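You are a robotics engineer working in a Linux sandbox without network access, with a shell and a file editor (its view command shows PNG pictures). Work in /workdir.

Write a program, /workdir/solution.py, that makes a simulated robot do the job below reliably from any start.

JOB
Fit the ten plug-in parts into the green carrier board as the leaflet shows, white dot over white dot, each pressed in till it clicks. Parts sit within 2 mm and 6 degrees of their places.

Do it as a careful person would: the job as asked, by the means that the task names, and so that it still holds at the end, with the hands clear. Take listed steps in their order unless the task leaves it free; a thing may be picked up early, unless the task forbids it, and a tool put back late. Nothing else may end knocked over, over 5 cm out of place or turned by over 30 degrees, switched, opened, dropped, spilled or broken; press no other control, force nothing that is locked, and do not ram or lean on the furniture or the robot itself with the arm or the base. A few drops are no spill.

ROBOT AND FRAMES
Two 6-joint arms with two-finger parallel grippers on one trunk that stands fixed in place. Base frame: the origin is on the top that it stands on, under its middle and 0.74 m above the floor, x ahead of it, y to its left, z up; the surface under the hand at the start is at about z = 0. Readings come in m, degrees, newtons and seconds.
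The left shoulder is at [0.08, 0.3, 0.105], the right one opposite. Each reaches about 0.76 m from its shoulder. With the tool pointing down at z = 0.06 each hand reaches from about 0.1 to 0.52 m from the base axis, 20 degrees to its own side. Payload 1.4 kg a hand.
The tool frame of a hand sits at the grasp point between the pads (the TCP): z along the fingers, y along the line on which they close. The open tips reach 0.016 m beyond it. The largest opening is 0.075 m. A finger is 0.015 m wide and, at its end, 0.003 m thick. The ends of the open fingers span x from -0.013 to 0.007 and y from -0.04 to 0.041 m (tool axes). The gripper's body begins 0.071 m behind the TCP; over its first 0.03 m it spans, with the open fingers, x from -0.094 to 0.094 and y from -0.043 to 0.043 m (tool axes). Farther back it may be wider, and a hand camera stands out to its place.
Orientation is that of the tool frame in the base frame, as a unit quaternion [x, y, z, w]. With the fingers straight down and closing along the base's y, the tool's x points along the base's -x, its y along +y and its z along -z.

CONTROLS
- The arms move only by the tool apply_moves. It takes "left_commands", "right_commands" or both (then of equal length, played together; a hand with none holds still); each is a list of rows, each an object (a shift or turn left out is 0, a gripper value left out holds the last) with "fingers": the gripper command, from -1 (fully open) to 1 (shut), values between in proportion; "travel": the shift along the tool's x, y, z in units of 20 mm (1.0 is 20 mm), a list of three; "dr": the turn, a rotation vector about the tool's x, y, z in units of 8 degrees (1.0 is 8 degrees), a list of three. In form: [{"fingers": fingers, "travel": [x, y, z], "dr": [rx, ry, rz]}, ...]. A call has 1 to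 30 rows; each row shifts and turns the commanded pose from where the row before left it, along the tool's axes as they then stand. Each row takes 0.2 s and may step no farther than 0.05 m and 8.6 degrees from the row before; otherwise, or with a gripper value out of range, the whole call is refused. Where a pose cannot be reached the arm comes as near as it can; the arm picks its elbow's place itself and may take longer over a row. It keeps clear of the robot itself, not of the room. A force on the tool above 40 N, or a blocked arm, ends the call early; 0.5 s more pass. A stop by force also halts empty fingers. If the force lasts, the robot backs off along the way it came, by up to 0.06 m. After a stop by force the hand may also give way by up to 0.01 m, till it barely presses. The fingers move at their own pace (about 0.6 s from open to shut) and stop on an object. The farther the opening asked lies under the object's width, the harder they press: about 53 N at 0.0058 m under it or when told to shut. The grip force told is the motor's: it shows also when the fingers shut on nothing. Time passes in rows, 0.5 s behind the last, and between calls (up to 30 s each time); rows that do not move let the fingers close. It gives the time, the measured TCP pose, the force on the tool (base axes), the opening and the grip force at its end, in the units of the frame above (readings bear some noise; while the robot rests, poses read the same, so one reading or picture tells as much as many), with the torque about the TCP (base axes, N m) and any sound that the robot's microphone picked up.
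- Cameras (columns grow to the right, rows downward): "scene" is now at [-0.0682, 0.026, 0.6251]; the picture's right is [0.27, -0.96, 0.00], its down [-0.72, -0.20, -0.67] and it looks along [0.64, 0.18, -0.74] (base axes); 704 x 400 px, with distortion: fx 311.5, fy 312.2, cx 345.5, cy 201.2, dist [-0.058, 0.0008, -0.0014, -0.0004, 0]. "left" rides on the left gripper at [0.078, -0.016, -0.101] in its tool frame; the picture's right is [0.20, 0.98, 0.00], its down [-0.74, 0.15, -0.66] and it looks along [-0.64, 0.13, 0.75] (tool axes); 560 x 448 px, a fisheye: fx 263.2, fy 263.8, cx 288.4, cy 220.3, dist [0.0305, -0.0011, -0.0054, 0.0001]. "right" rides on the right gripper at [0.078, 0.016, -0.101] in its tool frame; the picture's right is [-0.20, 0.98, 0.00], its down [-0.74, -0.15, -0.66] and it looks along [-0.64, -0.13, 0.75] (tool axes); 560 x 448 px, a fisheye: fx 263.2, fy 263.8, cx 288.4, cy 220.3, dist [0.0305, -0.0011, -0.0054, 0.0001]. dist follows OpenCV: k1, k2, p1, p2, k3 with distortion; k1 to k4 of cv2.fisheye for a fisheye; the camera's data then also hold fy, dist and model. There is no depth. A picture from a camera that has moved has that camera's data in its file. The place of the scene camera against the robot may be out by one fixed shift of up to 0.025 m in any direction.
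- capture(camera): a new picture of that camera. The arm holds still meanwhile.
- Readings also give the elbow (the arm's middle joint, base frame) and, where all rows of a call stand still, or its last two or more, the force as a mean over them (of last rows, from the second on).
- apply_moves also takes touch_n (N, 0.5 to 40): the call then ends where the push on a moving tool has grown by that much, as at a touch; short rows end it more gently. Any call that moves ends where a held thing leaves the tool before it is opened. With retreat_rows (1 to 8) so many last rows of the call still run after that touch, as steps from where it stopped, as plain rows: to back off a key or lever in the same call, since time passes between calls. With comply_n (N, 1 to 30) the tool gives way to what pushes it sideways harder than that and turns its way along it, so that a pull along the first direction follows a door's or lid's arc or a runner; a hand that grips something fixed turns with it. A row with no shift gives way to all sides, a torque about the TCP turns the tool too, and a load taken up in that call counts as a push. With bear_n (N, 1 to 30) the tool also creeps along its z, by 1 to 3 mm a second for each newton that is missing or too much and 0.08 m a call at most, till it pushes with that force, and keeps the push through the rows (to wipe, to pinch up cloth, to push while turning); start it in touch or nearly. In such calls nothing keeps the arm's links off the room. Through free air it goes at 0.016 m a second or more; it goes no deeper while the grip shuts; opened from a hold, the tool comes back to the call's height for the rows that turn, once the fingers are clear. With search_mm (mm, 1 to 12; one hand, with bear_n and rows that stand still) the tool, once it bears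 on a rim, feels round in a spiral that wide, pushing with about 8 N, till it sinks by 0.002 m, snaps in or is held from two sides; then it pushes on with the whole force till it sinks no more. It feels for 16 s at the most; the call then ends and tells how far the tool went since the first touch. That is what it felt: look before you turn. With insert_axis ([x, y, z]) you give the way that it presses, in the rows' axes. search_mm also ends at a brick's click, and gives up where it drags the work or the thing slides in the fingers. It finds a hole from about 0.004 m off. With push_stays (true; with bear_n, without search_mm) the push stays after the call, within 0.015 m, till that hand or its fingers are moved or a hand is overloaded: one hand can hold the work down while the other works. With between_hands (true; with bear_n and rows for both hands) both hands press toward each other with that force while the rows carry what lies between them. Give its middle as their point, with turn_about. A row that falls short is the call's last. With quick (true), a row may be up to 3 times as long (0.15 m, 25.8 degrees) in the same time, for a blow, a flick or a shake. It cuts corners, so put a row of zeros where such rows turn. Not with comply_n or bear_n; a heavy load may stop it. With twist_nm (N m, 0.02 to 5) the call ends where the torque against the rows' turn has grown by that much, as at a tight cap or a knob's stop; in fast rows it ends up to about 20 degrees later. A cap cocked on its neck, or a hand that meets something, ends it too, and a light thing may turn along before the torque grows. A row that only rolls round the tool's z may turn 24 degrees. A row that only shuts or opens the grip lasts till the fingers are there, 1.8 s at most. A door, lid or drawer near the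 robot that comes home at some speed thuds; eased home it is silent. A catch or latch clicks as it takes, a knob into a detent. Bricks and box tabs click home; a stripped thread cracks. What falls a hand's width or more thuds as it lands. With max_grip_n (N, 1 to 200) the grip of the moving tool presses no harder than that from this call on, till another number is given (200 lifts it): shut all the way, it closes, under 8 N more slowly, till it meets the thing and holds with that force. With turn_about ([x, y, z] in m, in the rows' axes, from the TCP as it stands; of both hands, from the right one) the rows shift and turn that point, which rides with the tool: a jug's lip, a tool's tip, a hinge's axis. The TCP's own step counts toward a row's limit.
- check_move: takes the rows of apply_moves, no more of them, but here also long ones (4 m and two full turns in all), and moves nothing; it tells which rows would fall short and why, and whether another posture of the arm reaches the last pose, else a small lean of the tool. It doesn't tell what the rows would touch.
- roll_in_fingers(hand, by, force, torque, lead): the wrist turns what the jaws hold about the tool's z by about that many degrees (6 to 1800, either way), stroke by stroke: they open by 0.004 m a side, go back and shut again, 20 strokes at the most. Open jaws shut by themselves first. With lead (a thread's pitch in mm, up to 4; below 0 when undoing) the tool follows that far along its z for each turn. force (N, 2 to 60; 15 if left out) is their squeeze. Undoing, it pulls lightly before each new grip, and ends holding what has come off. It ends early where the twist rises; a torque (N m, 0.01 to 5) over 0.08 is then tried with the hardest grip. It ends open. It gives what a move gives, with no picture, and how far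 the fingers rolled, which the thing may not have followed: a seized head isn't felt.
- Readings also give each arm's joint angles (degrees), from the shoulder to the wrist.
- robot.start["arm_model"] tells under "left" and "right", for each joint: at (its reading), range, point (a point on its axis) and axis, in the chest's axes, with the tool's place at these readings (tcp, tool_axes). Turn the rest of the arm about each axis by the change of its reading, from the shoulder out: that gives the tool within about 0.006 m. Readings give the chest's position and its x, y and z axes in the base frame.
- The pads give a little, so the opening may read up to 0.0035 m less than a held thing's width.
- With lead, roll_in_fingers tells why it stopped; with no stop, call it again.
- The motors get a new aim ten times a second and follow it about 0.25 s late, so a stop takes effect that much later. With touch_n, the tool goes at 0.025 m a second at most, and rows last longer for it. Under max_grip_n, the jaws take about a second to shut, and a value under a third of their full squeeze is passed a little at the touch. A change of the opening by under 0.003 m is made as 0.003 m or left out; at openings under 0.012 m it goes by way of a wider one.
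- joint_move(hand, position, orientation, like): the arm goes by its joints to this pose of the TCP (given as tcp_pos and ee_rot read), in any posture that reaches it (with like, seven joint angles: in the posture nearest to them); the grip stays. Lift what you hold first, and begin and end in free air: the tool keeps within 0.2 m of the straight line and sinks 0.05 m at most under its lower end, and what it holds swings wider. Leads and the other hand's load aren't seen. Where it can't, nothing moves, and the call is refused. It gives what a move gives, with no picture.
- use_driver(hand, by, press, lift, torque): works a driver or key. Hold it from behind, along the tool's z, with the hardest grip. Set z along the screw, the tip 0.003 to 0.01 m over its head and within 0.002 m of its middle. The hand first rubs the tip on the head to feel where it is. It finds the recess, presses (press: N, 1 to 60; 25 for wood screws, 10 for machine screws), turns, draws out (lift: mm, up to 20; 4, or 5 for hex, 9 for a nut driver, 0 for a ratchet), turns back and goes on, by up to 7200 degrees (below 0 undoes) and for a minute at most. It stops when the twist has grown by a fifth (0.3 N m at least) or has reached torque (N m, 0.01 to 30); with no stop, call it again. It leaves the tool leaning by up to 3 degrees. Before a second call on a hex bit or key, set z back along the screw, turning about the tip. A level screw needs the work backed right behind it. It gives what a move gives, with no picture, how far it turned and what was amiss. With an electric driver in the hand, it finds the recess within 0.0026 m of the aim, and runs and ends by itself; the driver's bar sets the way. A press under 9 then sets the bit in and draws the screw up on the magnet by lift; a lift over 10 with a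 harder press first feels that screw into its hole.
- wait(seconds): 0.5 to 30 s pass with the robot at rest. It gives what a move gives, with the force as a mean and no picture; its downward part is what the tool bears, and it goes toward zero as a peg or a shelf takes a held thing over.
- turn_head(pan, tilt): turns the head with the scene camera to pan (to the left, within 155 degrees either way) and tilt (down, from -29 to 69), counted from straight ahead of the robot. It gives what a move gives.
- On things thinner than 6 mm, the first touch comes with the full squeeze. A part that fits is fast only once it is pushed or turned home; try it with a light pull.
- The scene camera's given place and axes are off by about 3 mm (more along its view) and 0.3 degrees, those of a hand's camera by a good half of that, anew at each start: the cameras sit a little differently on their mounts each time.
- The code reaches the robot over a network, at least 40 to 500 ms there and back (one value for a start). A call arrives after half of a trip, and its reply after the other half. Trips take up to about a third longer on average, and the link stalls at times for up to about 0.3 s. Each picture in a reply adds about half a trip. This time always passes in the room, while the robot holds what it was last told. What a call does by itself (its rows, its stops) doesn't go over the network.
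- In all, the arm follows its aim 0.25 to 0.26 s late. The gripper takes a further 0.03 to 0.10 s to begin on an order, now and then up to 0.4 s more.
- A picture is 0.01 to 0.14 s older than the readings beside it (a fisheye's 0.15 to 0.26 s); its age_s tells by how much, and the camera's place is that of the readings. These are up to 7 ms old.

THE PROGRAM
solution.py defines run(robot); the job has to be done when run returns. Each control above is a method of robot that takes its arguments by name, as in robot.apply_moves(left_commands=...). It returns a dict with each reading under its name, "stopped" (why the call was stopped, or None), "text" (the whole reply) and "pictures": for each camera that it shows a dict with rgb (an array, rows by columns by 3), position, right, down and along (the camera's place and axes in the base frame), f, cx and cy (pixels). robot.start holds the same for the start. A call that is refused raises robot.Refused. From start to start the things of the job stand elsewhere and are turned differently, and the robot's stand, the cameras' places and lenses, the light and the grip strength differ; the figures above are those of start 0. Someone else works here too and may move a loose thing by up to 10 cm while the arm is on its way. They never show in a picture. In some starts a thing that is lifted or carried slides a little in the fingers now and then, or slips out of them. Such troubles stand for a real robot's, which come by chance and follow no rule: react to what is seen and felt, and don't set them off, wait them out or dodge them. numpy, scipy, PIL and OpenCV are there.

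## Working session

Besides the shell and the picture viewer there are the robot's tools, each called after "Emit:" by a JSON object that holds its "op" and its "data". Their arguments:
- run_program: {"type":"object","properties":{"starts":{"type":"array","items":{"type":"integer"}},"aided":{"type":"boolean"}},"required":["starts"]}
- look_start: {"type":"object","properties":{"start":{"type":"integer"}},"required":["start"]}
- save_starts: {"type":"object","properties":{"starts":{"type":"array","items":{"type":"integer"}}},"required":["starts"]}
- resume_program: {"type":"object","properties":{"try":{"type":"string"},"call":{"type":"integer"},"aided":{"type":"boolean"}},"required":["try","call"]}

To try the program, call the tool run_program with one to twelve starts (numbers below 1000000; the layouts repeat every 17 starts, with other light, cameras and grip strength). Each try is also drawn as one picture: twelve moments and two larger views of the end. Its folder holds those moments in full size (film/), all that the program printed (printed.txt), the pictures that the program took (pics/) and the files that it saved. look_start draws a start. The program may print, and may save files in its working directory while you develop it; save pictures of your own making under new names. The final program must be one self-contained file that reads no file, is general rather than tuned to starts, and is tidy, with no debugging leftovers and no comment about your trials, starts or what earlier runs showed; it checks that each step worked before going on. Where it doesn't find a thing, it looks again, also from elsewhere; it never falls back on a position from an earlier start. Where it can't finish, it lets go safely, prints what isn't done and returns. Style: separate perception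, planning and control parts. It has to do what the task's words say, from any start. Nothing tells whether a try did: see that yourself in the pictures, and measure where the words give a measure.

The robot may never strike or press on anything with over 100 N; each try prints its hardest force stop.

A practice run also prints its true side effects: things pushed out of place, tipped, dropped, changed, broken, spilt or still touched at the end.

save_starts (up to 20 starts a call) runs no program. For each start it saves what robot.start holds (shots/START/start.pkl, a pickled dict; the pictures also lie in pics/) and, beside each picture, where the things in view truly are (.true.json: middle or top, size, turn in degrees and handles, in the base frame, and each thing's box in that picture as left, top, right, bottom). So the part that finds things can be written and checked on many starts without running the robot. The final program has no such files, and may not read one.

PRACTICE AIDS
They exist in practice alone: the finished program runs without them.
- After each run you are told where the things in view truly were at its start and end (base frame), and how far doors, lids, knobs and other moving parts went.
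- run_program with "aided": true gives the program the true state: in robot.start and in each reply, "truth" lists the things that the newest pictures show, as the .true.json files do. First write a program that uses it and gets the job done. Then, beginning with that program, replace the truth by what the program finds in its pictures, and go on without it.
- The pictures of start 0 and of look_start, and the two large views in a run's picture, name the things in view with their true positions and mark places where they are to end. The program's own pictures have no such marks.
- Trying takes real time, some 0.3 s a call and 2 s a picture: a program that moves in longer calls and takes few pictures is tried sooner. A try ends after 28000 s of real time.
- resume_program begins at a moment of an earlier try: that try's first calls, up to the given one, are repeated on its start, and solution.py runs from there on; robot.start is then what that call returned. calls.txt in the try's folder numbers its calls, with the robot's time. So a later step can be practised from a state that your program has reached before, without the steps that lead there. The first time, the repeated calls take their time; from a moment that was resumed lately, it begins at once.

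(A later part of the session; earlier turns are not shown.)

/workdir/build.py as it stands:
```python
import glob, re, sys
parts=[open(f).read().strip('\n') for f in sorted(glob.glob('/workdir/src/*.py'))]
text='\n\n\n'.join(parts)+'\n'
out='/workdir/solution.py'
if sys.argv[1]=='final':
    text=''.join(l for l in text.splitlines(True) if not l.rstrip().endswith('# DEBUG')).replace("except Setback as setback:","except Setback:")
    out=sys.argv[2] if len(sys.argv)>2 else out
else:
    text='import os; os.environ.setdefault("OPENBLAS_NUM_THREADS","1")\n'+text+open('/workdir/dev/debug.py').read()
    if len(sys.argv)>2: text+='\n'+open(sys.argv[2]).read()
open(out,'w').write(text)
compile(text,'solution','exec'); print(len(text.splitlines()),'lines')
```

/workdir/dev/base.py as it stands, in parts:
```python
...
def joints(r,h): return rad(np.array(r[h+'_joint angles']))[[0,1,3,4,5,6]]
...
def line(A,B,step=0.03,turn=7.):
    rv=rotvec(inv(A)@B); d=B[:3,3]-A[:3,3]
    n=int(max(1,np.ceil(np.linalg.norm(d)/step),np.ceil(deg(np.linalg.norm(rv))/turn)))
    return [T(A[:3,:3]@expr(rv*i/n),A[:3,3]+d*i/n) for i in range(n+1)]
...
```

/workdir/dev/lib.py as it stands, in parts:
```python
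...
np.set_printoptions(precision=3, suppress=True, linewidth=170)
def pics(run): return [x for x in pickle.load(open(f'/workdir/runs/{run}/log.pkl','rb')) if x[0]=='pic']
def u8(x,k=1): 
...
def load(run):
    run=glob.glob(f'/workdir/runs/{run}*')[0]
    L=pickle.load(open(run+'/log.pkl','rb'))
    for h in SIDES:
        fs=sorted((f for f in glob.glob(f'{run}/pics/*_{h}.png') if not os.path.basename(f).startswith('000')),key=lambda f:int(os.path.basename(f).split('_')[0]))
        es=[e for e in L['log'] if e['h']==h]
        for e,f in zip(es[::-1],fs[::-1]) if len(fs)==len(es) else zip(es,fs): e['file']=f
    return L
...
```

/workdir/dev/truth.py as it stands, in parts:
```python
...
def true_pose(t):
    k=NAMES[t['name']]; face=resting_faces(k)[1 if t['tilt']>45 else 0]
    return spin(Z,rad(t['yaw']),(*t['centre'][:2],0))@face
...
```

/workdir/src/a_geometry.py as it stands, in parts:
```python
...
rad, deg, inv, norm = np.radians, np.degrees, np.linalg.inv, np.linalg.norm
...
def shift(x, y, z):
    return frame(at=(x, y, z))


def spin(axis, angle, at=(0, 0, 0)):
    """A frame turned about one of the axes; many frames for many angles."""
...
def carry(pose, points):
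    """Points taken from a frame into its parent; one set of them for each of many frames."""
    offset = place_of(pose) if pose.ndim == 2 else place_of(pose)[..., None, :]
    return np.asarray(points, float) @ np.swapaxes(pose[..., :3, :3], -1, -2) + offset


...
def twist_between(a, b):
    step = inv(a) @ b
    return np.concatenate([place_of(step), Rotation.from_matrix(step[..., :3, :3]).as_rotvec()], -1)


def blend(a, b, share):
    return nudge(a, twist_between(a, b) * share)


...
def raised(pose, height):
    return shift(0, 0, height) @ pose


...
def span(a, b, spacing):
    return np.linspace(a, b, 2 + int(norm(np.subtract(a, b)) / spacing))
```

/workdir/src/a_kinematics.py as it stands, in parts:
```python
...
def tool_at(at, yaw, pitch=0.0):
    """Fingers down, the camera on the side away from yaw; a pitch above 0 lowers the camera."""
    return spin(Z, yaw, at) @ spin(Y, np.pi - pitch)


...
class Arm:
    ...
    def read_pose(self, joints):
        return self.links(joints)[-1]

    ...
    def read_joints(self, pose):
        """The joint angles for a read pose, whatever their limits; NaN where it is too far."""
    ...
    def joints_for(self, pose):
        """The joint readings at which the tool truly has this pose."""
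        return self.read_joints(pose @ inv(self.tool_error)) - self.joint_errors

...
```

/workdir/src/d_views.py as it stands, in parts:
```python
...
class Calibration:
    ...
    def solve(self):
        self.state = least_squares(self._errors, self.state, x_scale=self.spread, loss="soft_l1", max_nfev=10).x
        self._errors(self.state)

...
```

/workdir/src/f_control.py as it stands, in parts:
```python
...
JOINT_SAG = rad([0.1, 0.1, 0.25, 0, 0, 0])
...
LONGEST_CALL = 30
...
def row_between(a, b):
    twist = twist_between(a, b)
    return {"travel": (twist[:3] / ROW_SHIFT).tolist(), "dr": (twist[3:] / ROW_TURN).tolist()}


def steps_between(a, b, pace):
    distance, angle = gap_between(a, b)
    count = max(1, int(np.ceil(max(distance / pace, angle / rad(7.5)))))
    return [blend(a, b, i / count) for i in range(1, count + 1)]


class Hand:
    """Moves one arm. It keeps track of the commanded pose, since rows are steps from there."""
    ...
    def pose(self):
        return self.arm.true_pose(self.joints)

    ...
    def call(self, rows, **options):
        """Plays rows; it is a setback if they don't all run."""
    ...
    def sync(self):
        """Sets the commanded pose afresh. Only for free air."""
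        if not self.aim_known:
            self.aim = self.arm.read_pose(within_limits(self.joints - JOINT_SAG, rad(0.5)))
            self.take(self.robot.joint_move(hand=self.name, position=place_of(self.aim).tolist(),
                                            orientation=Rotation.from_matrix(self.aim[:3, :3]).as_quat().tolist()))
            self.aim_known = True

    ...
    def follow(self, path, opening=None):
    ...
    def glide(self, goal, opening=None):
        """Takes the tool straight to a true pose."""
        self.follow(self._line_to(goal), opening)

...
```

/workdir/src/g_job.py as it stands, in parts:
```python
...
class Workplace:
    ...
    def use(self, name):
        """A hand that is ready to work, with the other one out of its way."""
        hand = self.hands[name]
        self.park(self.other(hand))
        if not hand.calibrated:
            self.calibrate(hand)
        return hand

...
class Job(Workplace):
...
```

```bash
cd /workdir; cut -c1-330 runs/016_start6/printed.txt | head -20
```

```text
right 0.27 -0.25 n 5 after [-0.07  0.06] dz -1.3 moved [ 0.05  0.67 -0.01  0.02 -0.04  0.01] tilt [-0.2  0.8  0.2] [[-0.7, 1.9], [-0.5, 1.4], [-0.4, 1.4], [-0.4, 1.0], [0.1, 1.0], [0.2, 0.1]]
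right 0.27 -0.25 n 5 after [-1.71 -0.13] dz -2.0 moved [ 0.36  1.3  -0.01  0.1  -0.04  0.11] tilt [0.  1.3 0.1] [[-1.6, 1.3], [-0.1, 0.8], [-0.4, 0.6], [0.0, 0.5], [-0.4, 0.5], [-0.1, 0.2]]
right 0.27 -0.25 n 4 after [ 0.03 -0.74] dz -2.4 moved [-0.02  1.06 -0.01  0.14  0.01 -0.  ] tilt [0.1 1.2 0.2] [[-0.6, 1.4], [-0.1, 1.2], [-0.7, 0.5], [-0.6, 0.4], [-0.1, -0.1]]
right 0.27 -0.25 n 7 after [-0.1   0.16] dz -1.8 moved [ 0.11  1.44  0.04 -0.11 -0.    0.  ] tilt [ 0.3  1.6 -0.4] [[0.8, 1.3], [-0.6, 0.6], [-0.3, 0.7], [-0.3, 0.6], [-0.3, -0.5], [-0.7, 0.5], [-0.9, 0.2], [0.3, -0.2]]
right 0.27 -0.25 n 7 after [-0.96 -0.38] dz -2.0 moved [ 0.07  1.4  -0.    0.1  -0.15  0.21] tilt [0.2 1.6 0.2] [[-0.4, 1.8], [-0.8, 1.3], [-0.3, 1.1], [-0.7, 1.2], [-0.6, 1.1], [-0.3, 0.6], [-0.7, 0.2], [-0.0, 0.0]]
right 0.27 -0.25 n 4 after [-1.17  0.42] dz -1.9 moved [ 0.22  1.26  0.   -0.05 -0.01  0.1 ] tilt [ 0.3  1.7 -0. ] [[0.1, 2.2], [-0.6, 1.7], [-0.3, 1.4], [-0.3, 1.5], [-0.2, 0.2]]
right 0.32 -0.1 n 12 after [-0.32  0.66] dz -1.8 moved [ 0.05  1.34 -0.21  0.06  0.02 -0.01] tilt [-0.7  1.2  0. ] [[-0.2, 1.2], [-0.3, 0.8], [-0.1, 0.9], [-0.0, 0.8], [-0.2, 0.7], [0.0, -0.6], [-0.0, -0.5], [-0.3, 0.6], [-0.1, 0.6], [-0.1, 0.7], [0.2, 0.9], [-0.0, -0.4], [-0.1, 0.1]]
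right 0.32 -0.1 n 4 after [-1.43 -0.31] dz -3.2 moved [ 0.26  1.5  -0.03  0.07  0.07  0.  ] tilt [-0.8  1.2 -0.2] [[0.0, 1.6], [-0.4, 1.1], [-0.3, 1.0], [-0.8, -0.4], [-0.2, -0.1]]
right 0.32 -0.1 n 4 after [-1.13 -0.69] dz -2.1 moved [ 0.24  1.1  -0.13  0.27  0.08  0.11] tilt [-0.5  0.9  0.2] [[-1.1, 1.1], [-0.9, 0.5], [-1.2, 0.7], [-0.9, -0.8], [0.1, 0.0]]
right 0.32 -0.1 n 15 after [-0.85  0.21] dz -2.8 moved [ 0.16  1.35 -0.23  0.11  0.02 -0.  ] tilt [-0.7  1.1 -0.1] [[0.3, 1.4], [-0.3, 0.8], [-0.5, 1.0], [-0.1, 0.9], [-1.0, -1.3], [0.6, -1.1], [-0.8, 0.2], [-0.3, 0.4], [-0.7, 0.3], [-0.3, 0.9], [-0.7, 1.1], [-0.2, 1.5], [-0.2, 1.4], [-0.5, 0.7], [0.2, -0.4], [-0.0, -0.3]]
right 0.32 -0.1 n 4 after [-1.13  0.11] dz -1.6 moved [ 0.18  1.32 -0.22  0.16  0.01 -0.11] tilt [-0.6  1.   0.2] [[-0.9, 1.5], [-0.9, 1.2], [-0.4, 1.0], [-0.4, -1.2], [-0.2, -0.1]]
right 0.32 -0.1 n 3 after [-1.15  0.52] dz -3.6 moved [ 0.16  1.35 -0.34  0.21  0.02 -0.  ] tilt [-0.7  1.1 -0.2] [[-0.6, 0.9], [-0.3, 0.5], [-0.8, 0.3], [-0.3, -0.0]]
right 0.33 0.03 n 20 after [-0.47 -0.75] dz -3.1 moved [ 0.09  2.52 -0.33  0.45  0.    0.11] tilt [2.4 0.6 0.4] [[-1.3, 2.4], [0.4, 1.6], [-1.1, 1.5], [-0.3, -1.0], [-1.4, 0.0], [-0.4, -0.7], [0.1, 0.5], [-0.9, -0.2], [-0.2, 0.4], [-0.3, 0.5], [-0.6, 0.7], [0.4, 0.6], [-1.1, 0.5], [-0.3, -1.9], [-0.1, 0.3], [-1.4, 2.4], [-0.5, 0
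right 0.33 0.03 n 18 after [-1.07  1.09] dz -0.1 moved [ 0.12  1.73 -0.59  0.3  -0.01  0.2 ] tilt [1.1 0.3 0.3] [[-0.4, 1.7], [-0.4, 1.0], [-0.7, -0.4], [-0.3, 2.3], [-1.7, -0.7], [0.0, 1.1], [-0.8, 0.7], [-0.4, 0.7], [-0.0, -0.6], [-0.4, 0.4], [-0.3, -0.3], [-0.8, 0.7], [-0.6, 0.0], [-0.4, 1.4], [0.1, 1.2], [-1.4, -0.2], [-0.8,
right 0.33 0.03 n 15 after [-0.96 -0.86] dz -3.0 moved [ 0.19  2.   -0.72  0.73  0.02  0.09] tilt [2.  0.5 0.4] [[0.1, 2.2], [0.4, 1.9], [-1.2, -0.7], [-0.4, 2.3], [0.1, 2.3], [-1.4, 0.2], [-1.0, 1.7], [0.2, 1.7], [-0.2, 1.6], [-0.6, 1.2], [0.6, -1.0], [-1.3, 1.1], [-0.2, 1.3], [-1.1, 0.2], [-1.0, -0.4], [0.3, 0.2]]
right 0.33 0.03 n 4 after [-1.1 -0. ] dz -2.1 moved [ 0.13  0.87 -0.13  0.09 -0.02  0.1 ] tilt [0.8 0.2 0.2] [[0.1, 1.9], [-0.7, 1.0], [0.0, -0.5], [-0.5, -0.1], [-0.1, -0.2]]
right 0.33 0.03 n 1 after [ 0.11 -0.34] dz -2.9 moved [-0.02  0.95 -0.04  0.04  0.01 -0.11] tilt [0.8 0.2 0.2] [[0.6, 0.7], [-0.1, -0.2]]
right 0.33 0.03 n 2 after [-0.44 -0.97] dz -2.6 moved [ 0.02  1.01 -0.48  0.62 -0.01 -0.  ] tilt [ 1.   0.3 -0. ] [[-0.7, 0.5], [0.4, 0.1], [-0.2, 0.1]]
left 0.27 -0.25 n 1 after [0.54 0.1 ] dz -1.4 moved [-0.18  1.11  0.09 -0.12 -0.02  0.01] tilt [-0.1  0.9 -0.5] [[0.0, 0.5], [-0.1, -0.1]]
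left 0.27 -0.25 n 4 after [ 0.4  -0.21] dz -2.1 moved [0.01 1.07 0.06 0.   0.09 0.  ] tilt [-0.2  1.2 -0.3] [[0.1, 1.6], [0.8, 1.8], [0.1, 0.6], [0.1, 0.6], [0.1, 0.1]]
```

```bash
cd /workdir/dev; cat > t26.py <<'EOF'
from lib import *
import matplotlib; matplotlib.use('Agg'); import matplotlib.pyplot as plt
fig,ax=plt.subplots(6,3,figsize=(20,14))
for c,run in enumerate(('012','015','016')):
    L=pickle.load(open(glob.glob(f'/workdir/runs/{run}*')[0]+'/log.pkl','rb'))
    for m in L['moves']:
        if not m['known'] or len(m['path'])<2: continue
        d=m['path'][-1]-m['path'][-2]; e=deg(m['end']-m['aim'])
        for j in range(6):
            if abs(d[j])>rad(0.4): ax[j,c].plot(m['n'],e[j],('o' if m['h']=='left' else 'x'),color='r' if d[j]>0 else 'b',ms=4)
    for j in range(6): ax[j,c].grid(); ax[j,c].set_ylim(-1.6,1.6); ax[j,c].set_title(f'{run} j{j+1}')
plt.tight_layout(); plt.savefig('/workdir/tmp/lag.png',dpi=80)
EOF
python t26.py
```

```text
Traceback (most recent call last):
  File "/workdir/dev/t26.py", line 2, in <module>
    import matplotlib; matplotlib.use('Agg'); import matplotlib.pyplot as plt
    ^^^^^^^^^^^^^^^^^
ModuleNotFoundError: No module named 'matplotlib'
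```

```bash
cd /workdir/dev; cat > t26.py <<'EOF'
from lib import *
img=np.full((6*170,3*560,3),255,np.uint8)
for c,run in enumerate(sys.argv[1:]):
    L=pickle.load(open(glob.glob(f'/workdir/runs/{run}*')[0]+'/log.pkl','rb'))
    N=max(m['n'] for m in L['moves'])
    for j in range(6):
        for v in (-1,-.5,0,.5,1): cv2.line(img,(c*560,int(j*170+85-v*55)),(c*560+550,int(j*170+85-v*55)),(0,0,0) if v==0 else (210,210,210))
        cv2.putText(img,f'{run} j{j+1}',(c*560,j*170+15),0,0.5,(0,0,0))
    for m in L['moves']:
        if not m['known'] or len(m['path'])<2: continue
        d=m['path'][-1]-m['path'][-2]; e=deg(m['end']-m['aim'])
        for j in range(6):
            if abs(d[j])>rad(0.4): cv2.circle(img,(int(c*560+m['n']/N*545),int(j*170+85-np.clip(e[j],-1.5,1.5)*55)),3,(0,0,255) if d[j]>0 else (255,0,0),-1 if m['h']=='left' else 1)
cv2.imwrite('/workdir/tmp/lag.png',img)
EOF
python t26.py 012 015 016
```

```text
(no output)
```

View /workdir/tmp/lag.png

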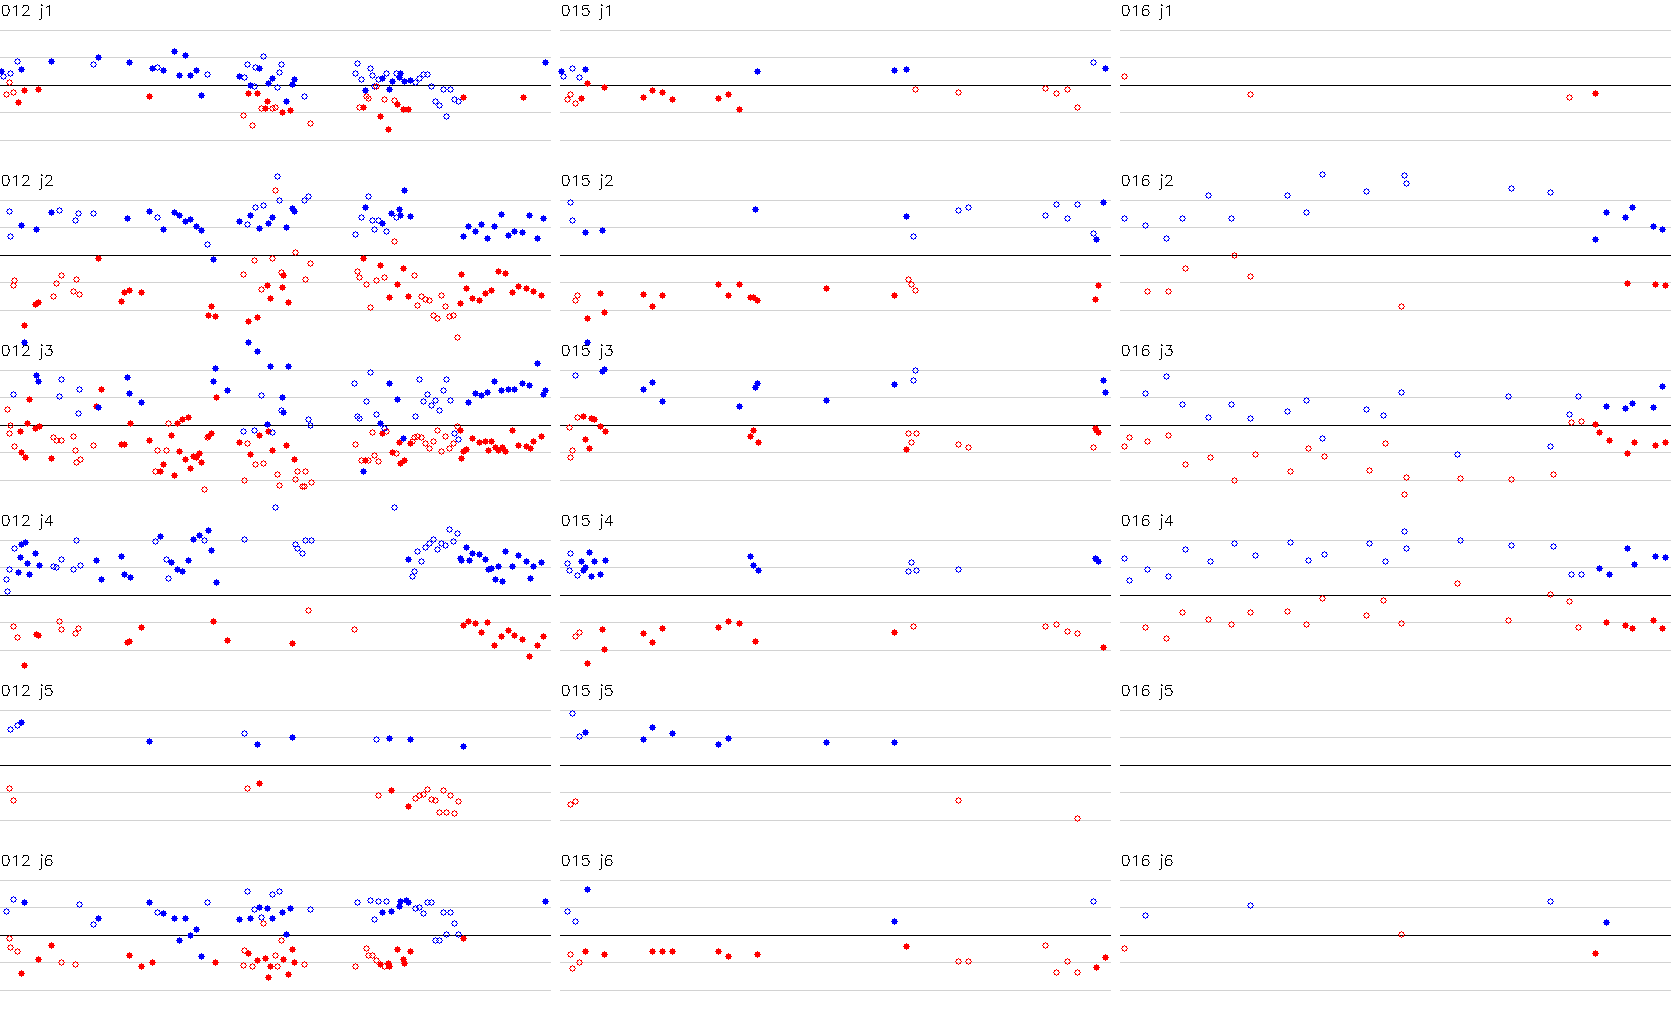

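```bash
cd /workdir; cat > dev/x_creep.py <<'EOF'
LAG = rad([0.25, 0.7, 0.4, 0.6, 0.55, 0.45])
def _learn(hand, way, lag=LAG):
    off = hand.joints - hand.arm.read_joints(hand.aim)
    hand.bias += 0.4 * np.abs(way) * (off + way * lag - hand.bias)
    hand.bias = np.clip(hand.bias, off - 1.6 * LAG, off + 1.6 * LAG)
def _steer(hand, aimq, rows=1):
    a = hand.arm.read_pose(aimq); ps = [blend(hand.aim, a, i / rows) for i in range(rows + 1)]
    hand.aim = a; hand.call([row_between(x, y) for x, y in zip(ps, ps[1:])])
def _follow(hand, path):
    aims, last = [hand.aim], hand.joints
    for q in path:
        way = np.sign(q - last) * (np.abs(q - last) > rad(0.12))
        aims += steps_between(aims[-1], hand.arm.read_pose(q + way * LAG - hand.bias), 0.035)
        last = np.where(way, q, last)
    aims += aims[-1:]; before = hand.joints
    for first in range(0, len(aims) - 1, LONGEST_CALL):
        part = aims[first:first + LONGEST_CALL + 1]; hand.aim = part[-1]
        hand.call([row_between(a, b) for a, b in zip(part, part[1:])])
    _learn(hand, way * (np.abs(hand.joints - before) > rad(0.2)))
Hand.follow = lambda self, path, opening=None: _follow(self, path)
def _needs(hand, goal, point):
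    f = lambda q: np.r_[carry(hand.arm.true_pose(q), point), twist_between(goal, hand.arm.true_pose(q))[5]]
    now = f(hand.joints); J = np.array([f(hand.joints + 1e-5 * e) - now for e in np.eye(6)]).T / 1e-5
    want = np.r_[carry(goal, point), 0] - now
    dq = np.zeros(6); use = [0, 1, 2, 5]
    dq[use] = np.linalg.solve(J[:, use], want)
    if abs(dq[5]) < rad(0.5):
        dq[5] = 0; dq[:3] = np.linalg.solve(J[:3, :3], want[:3])
    arc = J[:3, 1] / J[2, 1]
    lever = norm(J[:3] - np.outer(arc, J[2]), axis=0)
    return dq, lever
def _creep(hand, goal, point, tol, LEAD, STEP, log):
    extra = np.zeros(6); last = np.zeros(6)
    for i in range(25):
        dq, lever = _needs(hand, goal, point)
        act = np.abs(dq) * lever > tol; act[1] = False; act[5] = dq[5] != 0
        log.append((dq * lever * 1000)[[0, 2]].round(1).tolist())
        if not act.any(): return i
        s = np.sign(dq) * act; before = hand.joints
        extra = np.where((s == last) & act, extra + STEP, 0); last = s
        _steer(hand, hand.joints - hand.bias + act * (dq + s * (LEAD + extra)))
        moved = s * (hand.joints - before) > rad(0.1)
        extra[moved] = np.maximum(extra - STEP, 0)[moved] - STEP[moved]
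        _learn(hand, s * moved, rad([0.25, 0.7, 0.3, 0.6, 0.55, 0.4]))
    return 25
def _run(self):
    rng = np.random.default_rng(1); point = np.array([0, 0, 0.028]); res = []
    for name in ('right', 'left'):
        hand = self.hands[name]; arm = hand.arm; hand.sync(); hand.bias = JOINT_SAG.copy()
        home = hand.joints
        for x, y, yaw in ((0.27, -0.25, 0), (0.32, -0.1, 70), (0.33, 0.03, -30)):
            base = tool_at((x, y * arm.side, 0.09), rad(yaw * arm.side))
            hand.follow(span(hand.joints, arm.joints_for(raised(base, 0.03)), rad(3))[1:])
            for k in range(6):
                goal = shift(*rng.normal(size=2) * 0.002, 0) @ base
                hand.glide(raised(goal, 0.02)); hand.glide(raised(goal, 0.003))
                log = []; n = _creep(hand, goal, point, 0.0003, rad([0.17, 0, 0.22, 0, 0, 0.35]), rad([0.06, 0, 0.08, 0, 0, 0.15]), log)
                q0 = hand.joints.copy(); dq, lever = _needs(hand, goal, point)
                if k % 2: _steer(hand, hand.joints - hand.bias)
                _steer(hand, hand.joints - hand.bias + np.eye(6)[1] * (dq[1] + rad(1.0)), 4)
                d2, _ = _needs(hand, goal, point); res.append((n, *(d2 * lever * 1000)[[0, 2]]))
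                print(name, x, y, 'n', n, 'after', (d2 * lever * 1000)[[0, 2]].round(2), 'dz', round((hand.pose[2, 3] - goal[2, 3]) * 1000, 1), 'moved', deg(hand.joints - q0).round(2), 'bias', deg(hand.bias).round(2), log, flush=True)
        hand.follow(span(hand.joints, home, rad(3))[1:])
    res = np.array(res); print('rms', np.sqrt((res ** 2).mean(0)), 'mean', res.mean(0))
Job.run = _run
EOF
python build.py dev dev/x_creep.py
```

```text
1988 lines
```

Emit:
{"op": "run_program", "data": {"starts": [23], "aided": true}}

```text
start 23: the program ran to its end; ended at 442 s after 404 calls; force stops 0; side effects: none; picture: runs/017_start23/film.png
truly, at the start (base frame, m): motor driver module middle [0.129, -0.169, 0.011], turned -113.0 degrees; motor driver module middle [0.385, 0.164, 0.011], turned -126.0 degrees; motor driver module middle [0.198, -0.15, 0.011], turned -30.0 degrees; regulator module middle [0.125, 0.209, 0.01], turned 67.0 degrees; processor module middle [0.171, -0.015, 0.007], turned -165.0 degrees; motion sensor module middle [0.264, 0.21, 0.009], turned 171.0 degrees; radio module middle [0.477, -0.104, 0.01], turned 108.0 degrees; power relay middle [0.236, -0.28, 0.009], turned 17.0 degrees; fuse cartridge middle [0.143, 0.124, 0.005], turned 72.0 degrees; round buzzer middle [0.221, -0.22, 0.009], turned 50.0 degrees; leaflet middle [0.617, -0.009, 0.133], turned -90.0 degrees
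truly, at the end (base frame, m): motor driver module middle [0.129, -0.169, 0.011], turned -113.0 degrees; motor driver module middle [0.385, 0.164, 0.011], turned -126.0 degrees; motor driver module middle [0.198, -0.15, 0.011], turned -30.0 degrees; regulator module middle [0.125, 0.209, 0.01], turned 67.0 degrees; processor module middle [0.171, -0.015, 0.007], turned -165.0 degrees; motion sensor module middle [0.264, 0.21, 0.009], turned 171.0 degrees; radio module middle [0.477, -0.104, 0.01], turned 108.0 degrees; power relay middle [0.236, -0.28, 0.009], turned 17.0 degrees; fuse cartridge middle [0.143, 0.124, 0.005], turned 72.0 degrees; round buzzer middle [0.221, -0.22, 0.009], turned 50.0 degrees; leaflet middle [0.617, -0.009, 0.133], turned -90.0 degrees
[0.4, -1.0], [-0.2, -1.4], [0.5, -1.3], [0.2, -0.8], [0.5, 1.3], [0.5, 1.4], [-0.4, 1.7], [1.1, 0.7], [-0.7, 0.7], [0.8, 0.8], [-0.3, -0.5], [0.3, -0.5], [0.7, -0.8], [0.3, -0.8], [-0.1, 1.7], [0.2, 1.0], [0.1, 0.8], [0.1, 0.8], [0.1, 0.7], [0.0, -1.1], [0.2, -0.5], [0.2, -0.7], [0.5, -0.8], [-0.8, 0.8]]
left 0.32 -0.1 n 5 after [-1.45  0.02] dz -1.4 moved [ 0.23  1.43  0.07 -0.15  0.03  0.09] bias [-0.08  0.08  0.25 -0.02  0.1   0.17] [[-0.7, -1.8], [-0.3, -1.9], [-0.0, -1.8], [-0.8, -1.8], [0.0, 1.0], [-0.2, -0.3]]
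left 0.32 -0.1 n 1 after [ 0.25 -0.07] dz 0.8 moved [-0.08  0.45  0.04  0.   -0.01  0.  ] bias [-0.08  0.1   0.32 -0.12  0.1   0.14] [[0.0, 0.4], [-0.1, 0.1]]
left 0.33 0.03 n 4 after [-0.15  0.2 ] dz 0.5 moved [ 0.03  1.2  -0.04 -0.05 -0.01  0.11] bias [-0.07 -0.15  0.45 -0.26  0.14  0.06] [[0.5, -4.9], [-0.5, -1.3], [1.3, 0.7], [-0.1, -3.1], [0.1, -0.2]]
left 0.33 0.03 n 25 after [-0.15 -0.88] dz -1.7 moved [ 0.02  0.7   0.09  0.18 -0.01  0.  ] bias [-0.12 -0.01  0.27 -0.19  0.14  0.19] [[0.5, -0.2], [-0.4, -0.4], [0.8, 0.2], [-0.7, 0.8], [1.5, -0.9], [-0.5, -0.6], [0.4, -0.1], [-0.9, 0.2], [0.5, 0.3], [-0.7, -0.2], [1.0, 1.0], [-0.7, -0.8], [0.7, 0.6], [-0.4, -0.1], [0.7, -0.9], [-0.5, 0.6], [1.0, -1.1], [-1.1, 0.0], [0.3, 0.8], [0.4, -1.8], [-1.0, 0.7], [0.8, 0.8], [-0.6, -0.7], [0.9, -0.0], [-0.1, 1.0]]
left 0.33 0.03 n 25 after [-0.4   0.47] dz 1.3 moved [-0.13  0.61 -0.32  0.17 -0.09 -0.1 ] bias [ 0.13  0.09  0.   -0.16  0.14  0.19] [[0.4, -0.6], [-0.6, -1.2], [-0.7, -0.3], [0.7, 1.1], [-1.3, -0.1], [0.4, -0.3], [-0.3, -1.2], [-1.0, 1.2], [0.4, -0.0], [-0.4, 0.2], [0.8, -0.5], [-1.5, 1.9], [0.8, 0.9], [-0.5, 0.0], [0.7, -0.6], [-0.6, -0.6], [0.7, 0.0], [-1.0, 0.6], [0.7, -0.2], [-1.1, 0.0], [0.8, -0.3], [-0.9, -0.0], [1.1, -0.7], [-1.1, 1.5], [0.5, -1.0]]
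left 0.33 0.03 n 3 after [-0.5  -0.66] dz -1.0 moved [ 0.09  0.62  0.1  -0.01  0.   -0.1 ] bias [0.09 0.21 0.14 0.02 0.14 0.19] [[-0.7, -1.6], [0.1, -1.7], [0.2, -1.7], [0.1, -0.2]]
left 0.33 0.03 n 3 after [ 0.21 -1.65] dz -0.4 moved [-0.06  0.69  0.1   0.3  -0.01 -0.1 ] bias [ 0.07  0.26  0.11 -0.14  0.14  0.21] [[0.5, -0.1], [0.0, -0.7], [0.6, 1.0], [-0.2, 0.3]]
left 0.33 0.03 n 6 after [-0.81  1.81] dz 3.6 moved [ 0.13  0.56 -0.9   0.42 -0.01 -0.  ] bias [ 0.05  0.11  0.31 -0.17  0.14  0.21] [[-0.5, -2.2], [0.1, -2.0], [-0.2, 0.7], [-0.7, 1.0], [0.0, 0.7], [-0.5, 0.6], [0.2, 0.3]]
rms [10.1    0.709  0.874] mean [ 7.333  0.07  -0.495]
real 101 waiting 100 cpu 2 calls 404 sim 441.6
```

```bash
cd /workdir; cut -c1-260 runs/017*/printed.txt
```

```text
right 0.27 -0.25 n 2 after [ 0.25 -0.78] dz -2.1 moved [0.03 2.06 0.05 0.08 0.08 0.01] bias [-0.02  0.1  -0.21  0.01  0.    0.07] [[-0.2, 1.0], [-0.5, -0.6], [0.1, -0.1]]
right 0.27 -0.25 n 5 after [-0.1   0.18] dz -1.3 moved [-0.    1.59  0.04 -0.04  0.    0.1 ] bias [-0.01 -0.03 -0.07 -0.08  0.    0.05] [[-1.1, -1.0], [-0.8, -0.9], [-0.6, -1.2], [-0.5, 1.5], [0.7, -0.0], [-0.0, 0.2]]
right 0.27 -0.25 n 10 after [-0.5 -0.6] dz -1.3 moved [ 0.15  1.46  0.07 -0.    0.07  0.01] bias [-0.01  0.08 -0.18  0.05  0.    0.03] [[-0.0, -1.0], [-0.5, -0.9], [-0.0, -1.3], [-0.2, -0.9], [-0.4, 0.9], [-0.2, 1.1], [-0.7, 0.5], [-0.5, -0.6], [-0.2, -0.4], [
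right 0.27 -0.25 n 12 after [-0.6  -0.34] dz -0.9 moved [ 0.02  1.07  0.01  0.04 -0.11  0.  ] bias [-0.04  0.19 -0.17  0.05  0.    0.03] [[0.0, -0.8], [0.0, -1.1], [-0.3, -0.9], [0.1, -0.6], [-0.3, -0.6], [-0.6, -0.5], [0.1, 1.8], [-0.1, 0.5], [-0.1, 0.5], [-0
right 0.27 -0.25 n 16 after [-0.93 -0.07] dz 0.2 moved [0.19 0.98 0.02 0.04 0.01 0.1 ] bias [-0.05  0.22 -0.18  0.08  0.    0.01] [[-1.1, -0.1], [-0.4, -0.3], [0.0, -0.6], [-0.6, -0.2], [-0.6, -0.6], [-0.3, -0.4], [-1.2, -0.7], [-0.1, 0.6], [-1.0, 0.7], [-0.2,
right 0.27 -0.25 n 8 after [-0.08 -0.66] dz -0.8 moved [-0.01  1.69  0.03  0.04  0.01 -0.1 ] bias [-0.03  0.15 -0.13  0.09  0.    0.02] [[-0.5, -0.5], [-0.2, -0.9], [-0.1, -0.7], [-0.3, -0.7], [-0.3, -0.6], [-0.6, -0.2], [-0.2, -0.5], [-1.0, 0.0], [-0.2, -0.3]
right 0.32 -0.1 n 3 after [ 0.58 -0.02] dz -1.2 moved [-0.14  0.92  0.03 -0.01 -0.08 -0.1 ] bias [-0.03  0.1  -0.07 -0.01  0.05  0.01] [[0.9, -0.4], [0.3, -1.4], [0.4, -0.2], [-0.0, 0.1]]
right 0.32 -0.1 n 0 after [ 1.78 -1.08] dz -1.9 moved [-0.25  0.58 -0.01  0.21  0.03 -0.01] bias [-0.03  0.32 -0.22  0.1   0.05  0.01] [[0.2, -0.1]]
right 0.32 -0.1 n 0 after [-0.65 -0.88] dz -1.7 moved [ 0.08  0.87  0.34 -0.12  0.01 -0.  ] bias [-0.03  0.4  -0.4   0.21  0.05 -0.06] [[-0.2, 0.1]]
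right 0.32 -0.1 n 6 after [ 0.51 -0.13] dz -1.0 moved [-0.2   0.77  0.01 -0.04 -0.1  -0.  ] bias [ 0.09  0.5  -0.36  0.16  0.05 -0.05] [[0.8, -0.8], [0.0, -1.2], [0.5, -1.1], [0.2, -1.0], [0.7, 1.0], [-0.3, -0.8], [-0.3, -0.2]]
right 0.32 -0.1 n 12 after [-0.23 -0.36] dz -1.0 moved [-0.08  0.57  0.16 -0.11 -0.11  0.1 ] bias [ 0.15  0.51 -0.23  0.05  0.05 -0.08] [[0.1, 1.0], [0.4, 0.7], [-0.3, 0.3], [0.6, -0.7], [-0.8, -0.7], [0.6, -0.7], [-0.1, 0.4], [0.5, -0.2], [0.2, -0.4], [0.5, -
right 0.32 -0.1 n 3 after [ 0.64 -0.75] dz 1.1 moved [-0.01  1.03 -0.04  0.21  0.11  0.1 ] bias [ 0.2   0.51 -0.1  -0.01  0.05 -0.08] [[0.6, 1.4], [-0.2, -0.5], [0.7, 0.8], [0.3, 0.2]]
right 0.33 0.03 n 1 after [ 1.37 -0.52] dz 1.3 moved [-0.16  0.13 -0.08  0.2   0.03 -0.  ] bias [ 0.12  0.34  0.32 -0.37  0.05 -0.08] [[0.7, 0.5], [0.1, 0.1]]
right 0.33 0.03 n 7 after [ 1.48 -0.99] dz -2.9 moved [-0.16  0.33  0.59 -0.33  0.02  0.  ] bias [ 0.17  0.27 -0.34  0.03  0.05 -0.08] [[0.4, 0.2], [0.7, -0.2], [0.2, -0.6], [1.6, -0.1], [0.6, -1.3], [-0.2, -1.0], [1.0, -0.1], [0.2, -0.2]]
right 0.33 0.03 n 4 after [ 1.51 -1.75] dz -1.9 moved [-0.22  0.39  0.28  0.18  0.    0.  ] bias [ 0.12  0.48 -0.35  0.03  0.05 -0.08] [[2.1, -1.3], [1.4, -0.9], [0.4, 1.1], [0.8, -0.8], [-0.1, 0.2]]
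right 0.33 0.03 n 12 after [-0.03 -1.68] dz -3.5 moved [-0.02 -0.02  0.42  0.03  0.01 -0.01] bias [-0.08  0.48 -0.57  0.13  0.05 -0.07] [[-0.9, -0.3], [0.6, -1.0], [-0.5, -0.9], [1.4, 1.2], [-0.6, -1.2], [0.5, -0.2], [-0.8, -0.3], [0.9, -0.8], [-0.3, 2.7], [1.
right 0.33 0.03 n 16 after [ 0.17 -1.  ] dz -0.5 moved [-0.06  0.37  0.49 -0.2  -0.02 -0.1 ] bias [-0.04  0.52 -0.65  0.15  0.05 -0.06] [[0.4, -0.4], [-0.1, -0.6], [0.4, 0.5], [-0.3, 0.6], [0.0, -1.4], [0.3, 1.9], [0.3, -0.7], [-0.3, -0.7], [-0.1, -0.6], [-0.2
right 0.33 0.03 n 15 after [-0.58 -0.83] dz -1.1 moved [ 0.05  0.19  0.03  0.17 -0.11  0.01] bias [-0.12  0.67 -0.44  0.34  0.05 -0.06] [[0.1, -0.8], [-0.6, -0.4], [-0.1, 0.4], [-0.9, -1.1], [-0.1, -1.2], [-1.3, 0.9], [-0.4, -1.1], [-0.1, -0.5], [-0.6, -0.2], 
left 0.27 -0.25 n 9 after [ 0.59 -0.04] dz -0.8 moved [-0.14  1.27  0.14 -0.15 -0.07 -0.21] bias [ 0.15  0.17 -0.06  0.1   0.06  0.07] [[0.5, -0.2], [-0.9, -0.6], [0.6, -1.0], [-0.8, 0.7], [0.6, 0.6], [0.0, -0.3], [-0.1, -0.7], [-0.2, -0.3], [-0.2, -0.3], [0.1
left 0.27 -0.25 n 5 after [-0.29 -0.55] dz -1.6 moved [ 0.12  1.72 -0.04  0.13  0.08  0.  ] bias [ 0.03  0.09  0.27 -0.08  0.06 -0.11] [[-0.2, -1.4], [-0.5, -2.0], [0.7, -1.5], [-0.3, -0.6], [0.4, -0.3], [-0.1, -0.0]]
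left 0.27 -0.25 n 0 after [ 0.16 -1.36] dz -0.9 moved [0.1  1.31 0.15 0.15 0.1  0.  ] bias [ 0.03  0.07  0.14 -0.04  0.06  0.01] [[0.2, 0.1]]
left 0.27 -0.25 n 6 after [ 0.2  -0.11] dz -0.4 moved [-0.07  1.52  0.1  -0.02 -0.02  0.01] bias [ 0.07 -0.01  0.11  0.03  0.06  0.01] [[0.2, -0.7], [0.4, -1.9], [0.4, -0.6], [0.2, -0.4], [0.7, 0.7], [-0.1, 1.0], [-0.0, 0.3]]
left 0.27 -0.25 n 6 after [ 0.01 -0.7 ] dz -1.8 moved [-0.01  1.49  0.12  0.03  0.01 -0.  ] bias [-0.    0.03  0.01  0.02  0.06 -0.03] [[-0.5, 0.1], [0.0, -0.5], [0.3, -0.4], [0.3, -0.3], [-0.4, -0.3], [0.8, -0.4], [-0.1, 0.0]]
left 0.27 -0.25 n 4 after [-0.07 -0.16] dz -1.7 moved [-0.01  1.67  0.14 -0.13  0.01  0.1 ] bias [-0.    0.1   0.03  0.1   0.06 -0.03] [[0.4, -0.5], [0.2, -0.8], [0.6, -1.1], [0.6, -0.5], [-0.0, -0.1]]
left 0.32 -0.1 n 5 after [-0.79  0.42] dz -0.1 moved [ 0.18  0.33  0.08 -0.14  0.01 -0.01] bias [ 0.01  0.1   0.14 -0.14  0.06  0.16] [[-0.9, -0.7], [-0.4, -1.3], [-0.5, 0.6], [0.4, 0.2], [-0.7, -0.2], [0.2, 0.1]]
left 0.32 -0.1 n 0 after [ 0.66 -1.37] dz 1.2 moved [-0.13  0.48  0.03  0.24 -0.09 -0.1 ] bias [-0.02  0.1   0.4  -0.25  0.06  0.16] [[0.1, -0.1]]
left 0.32 -0.1 n 0 after [ 0.54 -1.41] dz -0.3 moved [-0.12  0.61  0.25  0.05 -0.09  0.  ] bias [-0.02  0.16  0.19 -0.03  0.1   0.16] [[0.1, -0.0]]
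left 0.32 -0.1 n 25 after [-0.1   0.49] dz 0.3 moved [0.27 1.09 0.03 0.14 0.07 0.01] bias [-0.01  0.15  0.03 -0.14  0.1   0.16] [[0.2, -1.0], [0.4, -1.0], [-0.2, -1.4], [0.5, -1.3], [0.2, -0.8], [0.5, 1.3], [0.5, 1.4], [-0.4, 1.7], [1.1, 0.7], [-0.7, 0.7], [0.
left 0.32 -0.1 n 5 after [-1.45  0.02] dz -1.4 moved [ 0.23  1.43  0.07 -0.15  0.03  0.09] bias [-0.08  0.08  0.25 -0.02  0.1   0.17] [[-0.7, -1.8], [-0.3, -1.9], [-0.0, -1.8], [-0.8, -1.8], [0.0, 1.0], [-0.2, -0.3]]
left 0.32 -0.1 n 1 after [ 0.25 -0.07] dz 0.8 moved [-0.08  0.45  0.04  0.   -0.01  0.  ] bias [-0.08  0.1   0.32 -0.12  0.1   0.14] [[0.0, 0.4], [-0.1, 0.1]]
left 0.33 0.03 n 4 after [-0.15  0.2 ] dz 0.5 moved [ 0.03  1.2  -0.04 -0.05 -0.01  0.11] bias [-0.07 -0.15  0.45 -0.26  0.14  0.06] [[0.5, -4.9], [-0.5, -1.3], [1.3, 0.7], [-0.1, -3.1], [0.1, -0.2]]
left 0.33 0.03 n 25 after [-0.15 -0.88] dz -1.7 moved [ 0.02  0.7   0.09  0.18 -0.01  0.  ] bias [-0.12 -0.01  0.27 -0.19  0.14  0.19] [[0.5, -0.2], [-0.4, -0.4], [0.8, 0.2], [-0.7, 0.8], [1.5, -0.9], [-0.5, -0.6], [0.4, -0.1], [-0.9, 0.2], [0.5, 0.3], [-0.7, 
left 0.33 0.03 n 25 after [-0.4   0.47] dz 1.3 moved [-0.13  0.61 -0.32  0.17 -0.09 -0.1 ] bias [ 0.13  0.09  0.   -0.16  0.14  0.19] [[0.4, -0.6], [-0.6, -1.2], [-0.7, -0.3], [0.7, 1.1], [-1.3, -0.1], [0.4, -0.3], [-0.3, -1.2], [-1.0, 1.2], [0.4, -0.0], [-0.4
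left 0.33 0.03 n 3 after [-0.5  -0.66] dz -1.0 moved [ 0.09  0.62  0.1  -0.01  0.   -0.1 ] bias [0.09 0.21 0.14 0.02 0.14 0.19] [[-0.7, -1.6], [0.1, -1.7], [0.2, -1.7], [0.1, -0.2]]
left 0.33 0.03 n 3 after [ 0.21 -1.65] dz -0.4 moved [-0.06  0.69  0.1   0.3  -0.01 -0.1 ] bias [ 0.07  0.26  0.11 -0.14  0.14  0.21] [[0.5, -0.1], [0.0, -0.7], [0.6, 1.0], [-0.2, 0.3]]
left 0.33 0.03 n 6 after [-0.81  1.81] dz 3.6 moved [ 0.13  0.56 -0.9   0.42 -0.01 -0.  ] bias [ 0.05  0.11  0.31 -0.17  0.14  0.21] [[-0.5, -2.2], [0.1, -2.0], [-0.2, 0.7], [-0.7, 1.0], [0.0, 0.7], [-0.5, 0.6], [0.2, 0.3]]
rms [10.1    0.709  0.874] mean [ 7.333  0.07  -0.495]
real 101 waiting 100 cpu 2 calls 404 sim 441.6
```

```bash
cd /workdir; cat > dev/x_drift.py <<'EOF'
def _run(self):
    hand = self.hands['right']; arm = hand.arm; hand.sync()
    base = tool_at((0.3, -0.27, 0.09), 0)
    hand.follow(span(hand.joints, arm.joints_for(base), rad(3))[1:])
    print(hand.reply['text'])
    def centre():
        out = []
        for s in (1, -1, 1, -1):
            q = arm.read_joints(hand.aim); a = arm.read_pose(q + s * rad(3))
            ps = steps_between(hand.aim, a, 0.02); ps = [hand.aim] + ps + [blend(a, hand.aim, t) for t in (0.3, 0.6, 0.8, 1, 1)]
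            hand.call([row_between(x, y) for x, y in zip(ps, ps[1:])]); out.append(hand.joints - q)
        m = np.mean(out, 0)
        return (twist_between(hand.aim, arm.read_pose(q + m)) * _SC).round(2), deg(m).round(2)
    print('start', *centre()); print('again', *centre())
    for i in range(4): hand.call([{"travel": [0, 0.004, 0]}] * 30)
    hand.call([{"travel": [0, -0.48, 0]}]); print('tiny rows', *centre())
    for i in range(20): hand.call([{"travel": [0, 0.004, 0]}])
    hand.call([{"travel": [0, -0.08, 0]}]); print('tiny calls', *centre())
    for i in range(4): hand.call([{"dr": [0, 0.004, 0]}] * 30)
    hand.call([{"dr": [0, -0.48, 0]}]); print('tiny turns', *centre())
    for i in range(6):
        hand.call([{"dr": [0.05, 0, 0]}]); hand.call([{"travel": [1.5, 0, -0.6]}] * 3); hand.call([{"dr": [0, 0, 0.1]}]); hand.call([{"dr": [0, 0, -0.1]}]); hand.call([{"travel": [-1.5, 0, 0.6]}] * 3); hand.call([{"dr": [-0.05, 0, 0]}])
    print('out and back', *centre())
    for i in range(6):
        hand.call([{"travel": [1.5, 0, -0.6]}] * 3 + [{"travel": [-1.5, 0, 0.6]}] * 3)
    print('out and back in one call', *centre())
    a = hand.aim @ spin(Z, rad(7), (0.03, 0, 0))
    for i in range(3): hand.call([row_between(hand.aim, a), row_between(a, hand.aim)] * 5)
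    print('turn and shift', *centre())
    for i in range(10): hand.call([{}])
    print('still calls', *centre())
Job.run = _run
EOF
python build.py dev dev/x_drift.py
```

```text
1955 lines
```

Emit:
{"op": "run_program", "data": {"starts": [23], "aided": true}}

```text
start 23: the program ran to its end; ended at 215 s after 124 calls; force stops 0; side effects: none; picture: runs/018_start23/film.png
truly, at the start (base frame, m): motor driver module middle [0.129, -0.169, 0.011], turned -113.0 degrees; motor driver module middle [0.385, 0.164, 0.011], turned -126.0 degrees; motor driver module middle [0.198, -0.15, 0.011], turned -30.0 degrees; regulator module middle [0.125, 0.209, 0.01], turned 67.0 degrees; processor module middle [0.171, -0.015, 0.007], turned -165.0 degrees; motion sensor module middle [0.264, 0.21, 0.009], turned 171.0 degrees; radio module middle [0.477, -0.104, 0.01], turned 108.0 degrees; power relay middle [0.236, -0.28, 0.009], turned 17.0 degrees; fuse cartridge middle [0.143, 0.124, 0.005], turned 72.0 degrees; round buzzer middle [0.221, -0.22, 0.009], turned 50.0 degrees; leaflet middle [0.617, -0.009, 0.133], turned -90.0 degrees
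truly, at the end (base frame, m): motor driver module middle [0.129, -0.169, 0.011], turned -113.0 degrees; motor driver module middle [0.385, 0.164, 0.011], turned -126.0 degrees; motor driver module middle [0.198, -0.15, 0.011], turned -30.0 degrees; regulator module middle [0.125, 0.209, 0.01], turned 67.0 degrees; processor module middle [0.171, -0.015, 0.007], turned -165.0 degrees; motion sensor module middle [0.264, 0.21, 0.009], turned 171.0 degrees; radio module middle [0.477, -0.104, 0.01], turned 108.0 degrees; power relay middle [0.247, -0.35, 0.009], turned 11.0 degrees; fuse cartridge middle [0.143, 0.124, 0.005], turned 72.0 degrees; round buzzer middle [0.221, -0.22, 0.009], turned 50.0 degrees; leaflet middle [0.617, -0.009, 0.133], turned -90.0 degrees
time: 4.7
left_tcp_pos: [0.3996, 0.2943, 0.116]
left_ee_rot: [-0.001, 1.0, -0.005, -0.001]
left_wrist_force: [0.4, -0.8, -0.3]
left_torque: [0.01, 0.04, 0.04]
left_width: 0.075
left_gripper_force: 0.1
left_joint angles: [0.6, 25.1, 0.0, 76.0, 79.1, 89.4, 0.7]
left_elbow: [0.1921, 0.299, 0.344]
right_tcp_pos: [0.3025, -0.2706, 0.0909]
right_ee_rot: [-0.001, 1.0, 0.0, 0.003]
right_wrist_force: [4.3, -0.3, 1.0]
right_torque: [0.03, 0.1, 0.05]
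right_width: 0.075
right_gripper_force: 0.0
right_joint angles: [5.9, 3.7, 0.0, 108.5, 67.5, 90.1, 5.7]
right_elbow: [0.097, -0.296, 0.368]
right joints allow a turn about the tool's z of: [120.0, -130.0]
chest position: [-0.0, 0.0001, 0.105]
chest axes: [[1.0, 0.0, 0.0], [0.0, 1.0, 0.0], [0.0, 0.0, 1.0]]
head pan, tilt: [-23.5, 64.9]
start [ 0.26 -0.47  0.93 -0.03  0.23  0.08] [-0.14  0.17  0.07 -0.02 -0.06 -0.05]
again [ 0.43  0.13  0.81 -0.   -0.05  0.13] [ 0.02 -0.11  0.29 -0.24  0.    0.14]
tiny rows [ 0.42  2.63  1.08 -0.01  0.28  0.1 ] [ 0.5   0.27  0.01 -0.   -0.03  0.6 ]
tiny calls [-0.21  2.72  0.97  0.05  0.14  0.22] [ 0.52  0.28 -0.04 -0.09  0.04  0.74]
tiny turns [1.02 3.35 2.52 0.03 0.06 0.34] [ 0.65  0.02  0.58 -0.53  0.04  1.  ]
out and back [ 0.21  3.33  1.81  0.08 -0.1   0.29] [ 0.68  0.03  0.38 -0.48  0.11  0.97]
out and back in one call [ 0.09  3.91  1.41  0.01 -0.1   0.27] [ 0.75  0.04  0.27 -0.4   0.04  1.02]
turn and shift [-0.22  4.67  1.79  0.04 -0.11  0.4 ] [ 0.89  0.13  0.26 -0.49  0.08  1.29]
still calls [-0.93  4.86  2.18  0.01 -0.1   0.52] [ 0.88  0.31  0.16 -0.56  0.04  1.4 ]
real 44 waiting 44 cpu 1 calls 124 sim 215.3
```

```bash
cd /workdir; cut -c1-260 runs/018*/printed.txt
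```

```text
time: 4.7
left_tcp_pos: [0.3996, 0.2943, 0.116]
left_ee_rot: [-0.001, 1.0, -0.005, -0.001]
left_wrist_force: [0.4, -0.8, -0.3]
left_torque: [0.01, 0.04, 0.04]
left_width: 0.075
left_gripper_force: 0.1
left_joint angles: [0.6, 25.1, 0.0, 76.0, 79.1, 89.4, 0.7]
left_elbow: [0.1921, 0.299, 0.344]
right_tcp_pos: [0.3025, -0.2706, 0.0909]
right_ee_rot: [-0.001, 1.0, 0.0, 0.003]
right_wrist_force: [4.3, -0.3, 1.0]
right_torque: [0.03, 0.1, 0.05]
right_width: 0.075
right_gripper_force: 0.0
right_joint angles: [5.9, 3.7, 0.0, 108.5, 67.5, 90.1, 5.7]
right_elbow: [0.097, -0.296, 0.368]
right joints allow a turn about the tool's z of: [120.0, -130.0]
chest position: [-0.0, 0.0001, 0.105]
chest axes: [[1.0, 0.0, 0.0], [0.0, 1.0, 0.0], [0.0, 0.0, 1.0]]
head pan, tilt: [-23.5, 64.9]
start [ 0.26 -0.47  0.93 -0.03  0.23  0.08] [-0.14  0.17  0.07 -0.02 -0.06 -0.05]
again [ 0.43  0.13  0.81 -0.   -0.05  0.13] [ 0.02 -0.11  0.29 -0.24  0.    0.14]
tiny rows [ 0.42  2.63  1.08 -0.01  0.28  0.1 ] [ 0.5   0.27  0.01 -0.   -0.03  0.6 ]
tiny calls [-0.21  2.72  0.97  0.05  0.14  0.22] [ 0.52  0.28 -0.04 -0.09  0.04  0.74]
tiny turns [1.02 3.35 2.52 0.03 0.06 0.34] [ 0.65  0.02  0.58 -0.53  0.04  1.  ]
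out and back [ 0.21  3.33  1.81  0.08 -0.1   0.29] [ 0.68  0.03  0.38 -0.48  0.11  0.97]
out and back in one call [ 0.09  3.91  1.41  0.01 -0.1   0.27] [ 0.75  0.04  0.27 -0.4   0.04  1.02]
turn and shift [-0.22  4.67  1.79  0.04 -0.11  0.4 ] [ 0.89  0.13  0.26 -0.49  0.08  1.29]
still calls [-0.93  4.86  2.18  0.01 -0.1   0.52] [ 0.88  0.31  0.16 -0.56  0.04  1.4 ]
real 44 waiting 44 cpu 1 calls 124 sim 215.3
```

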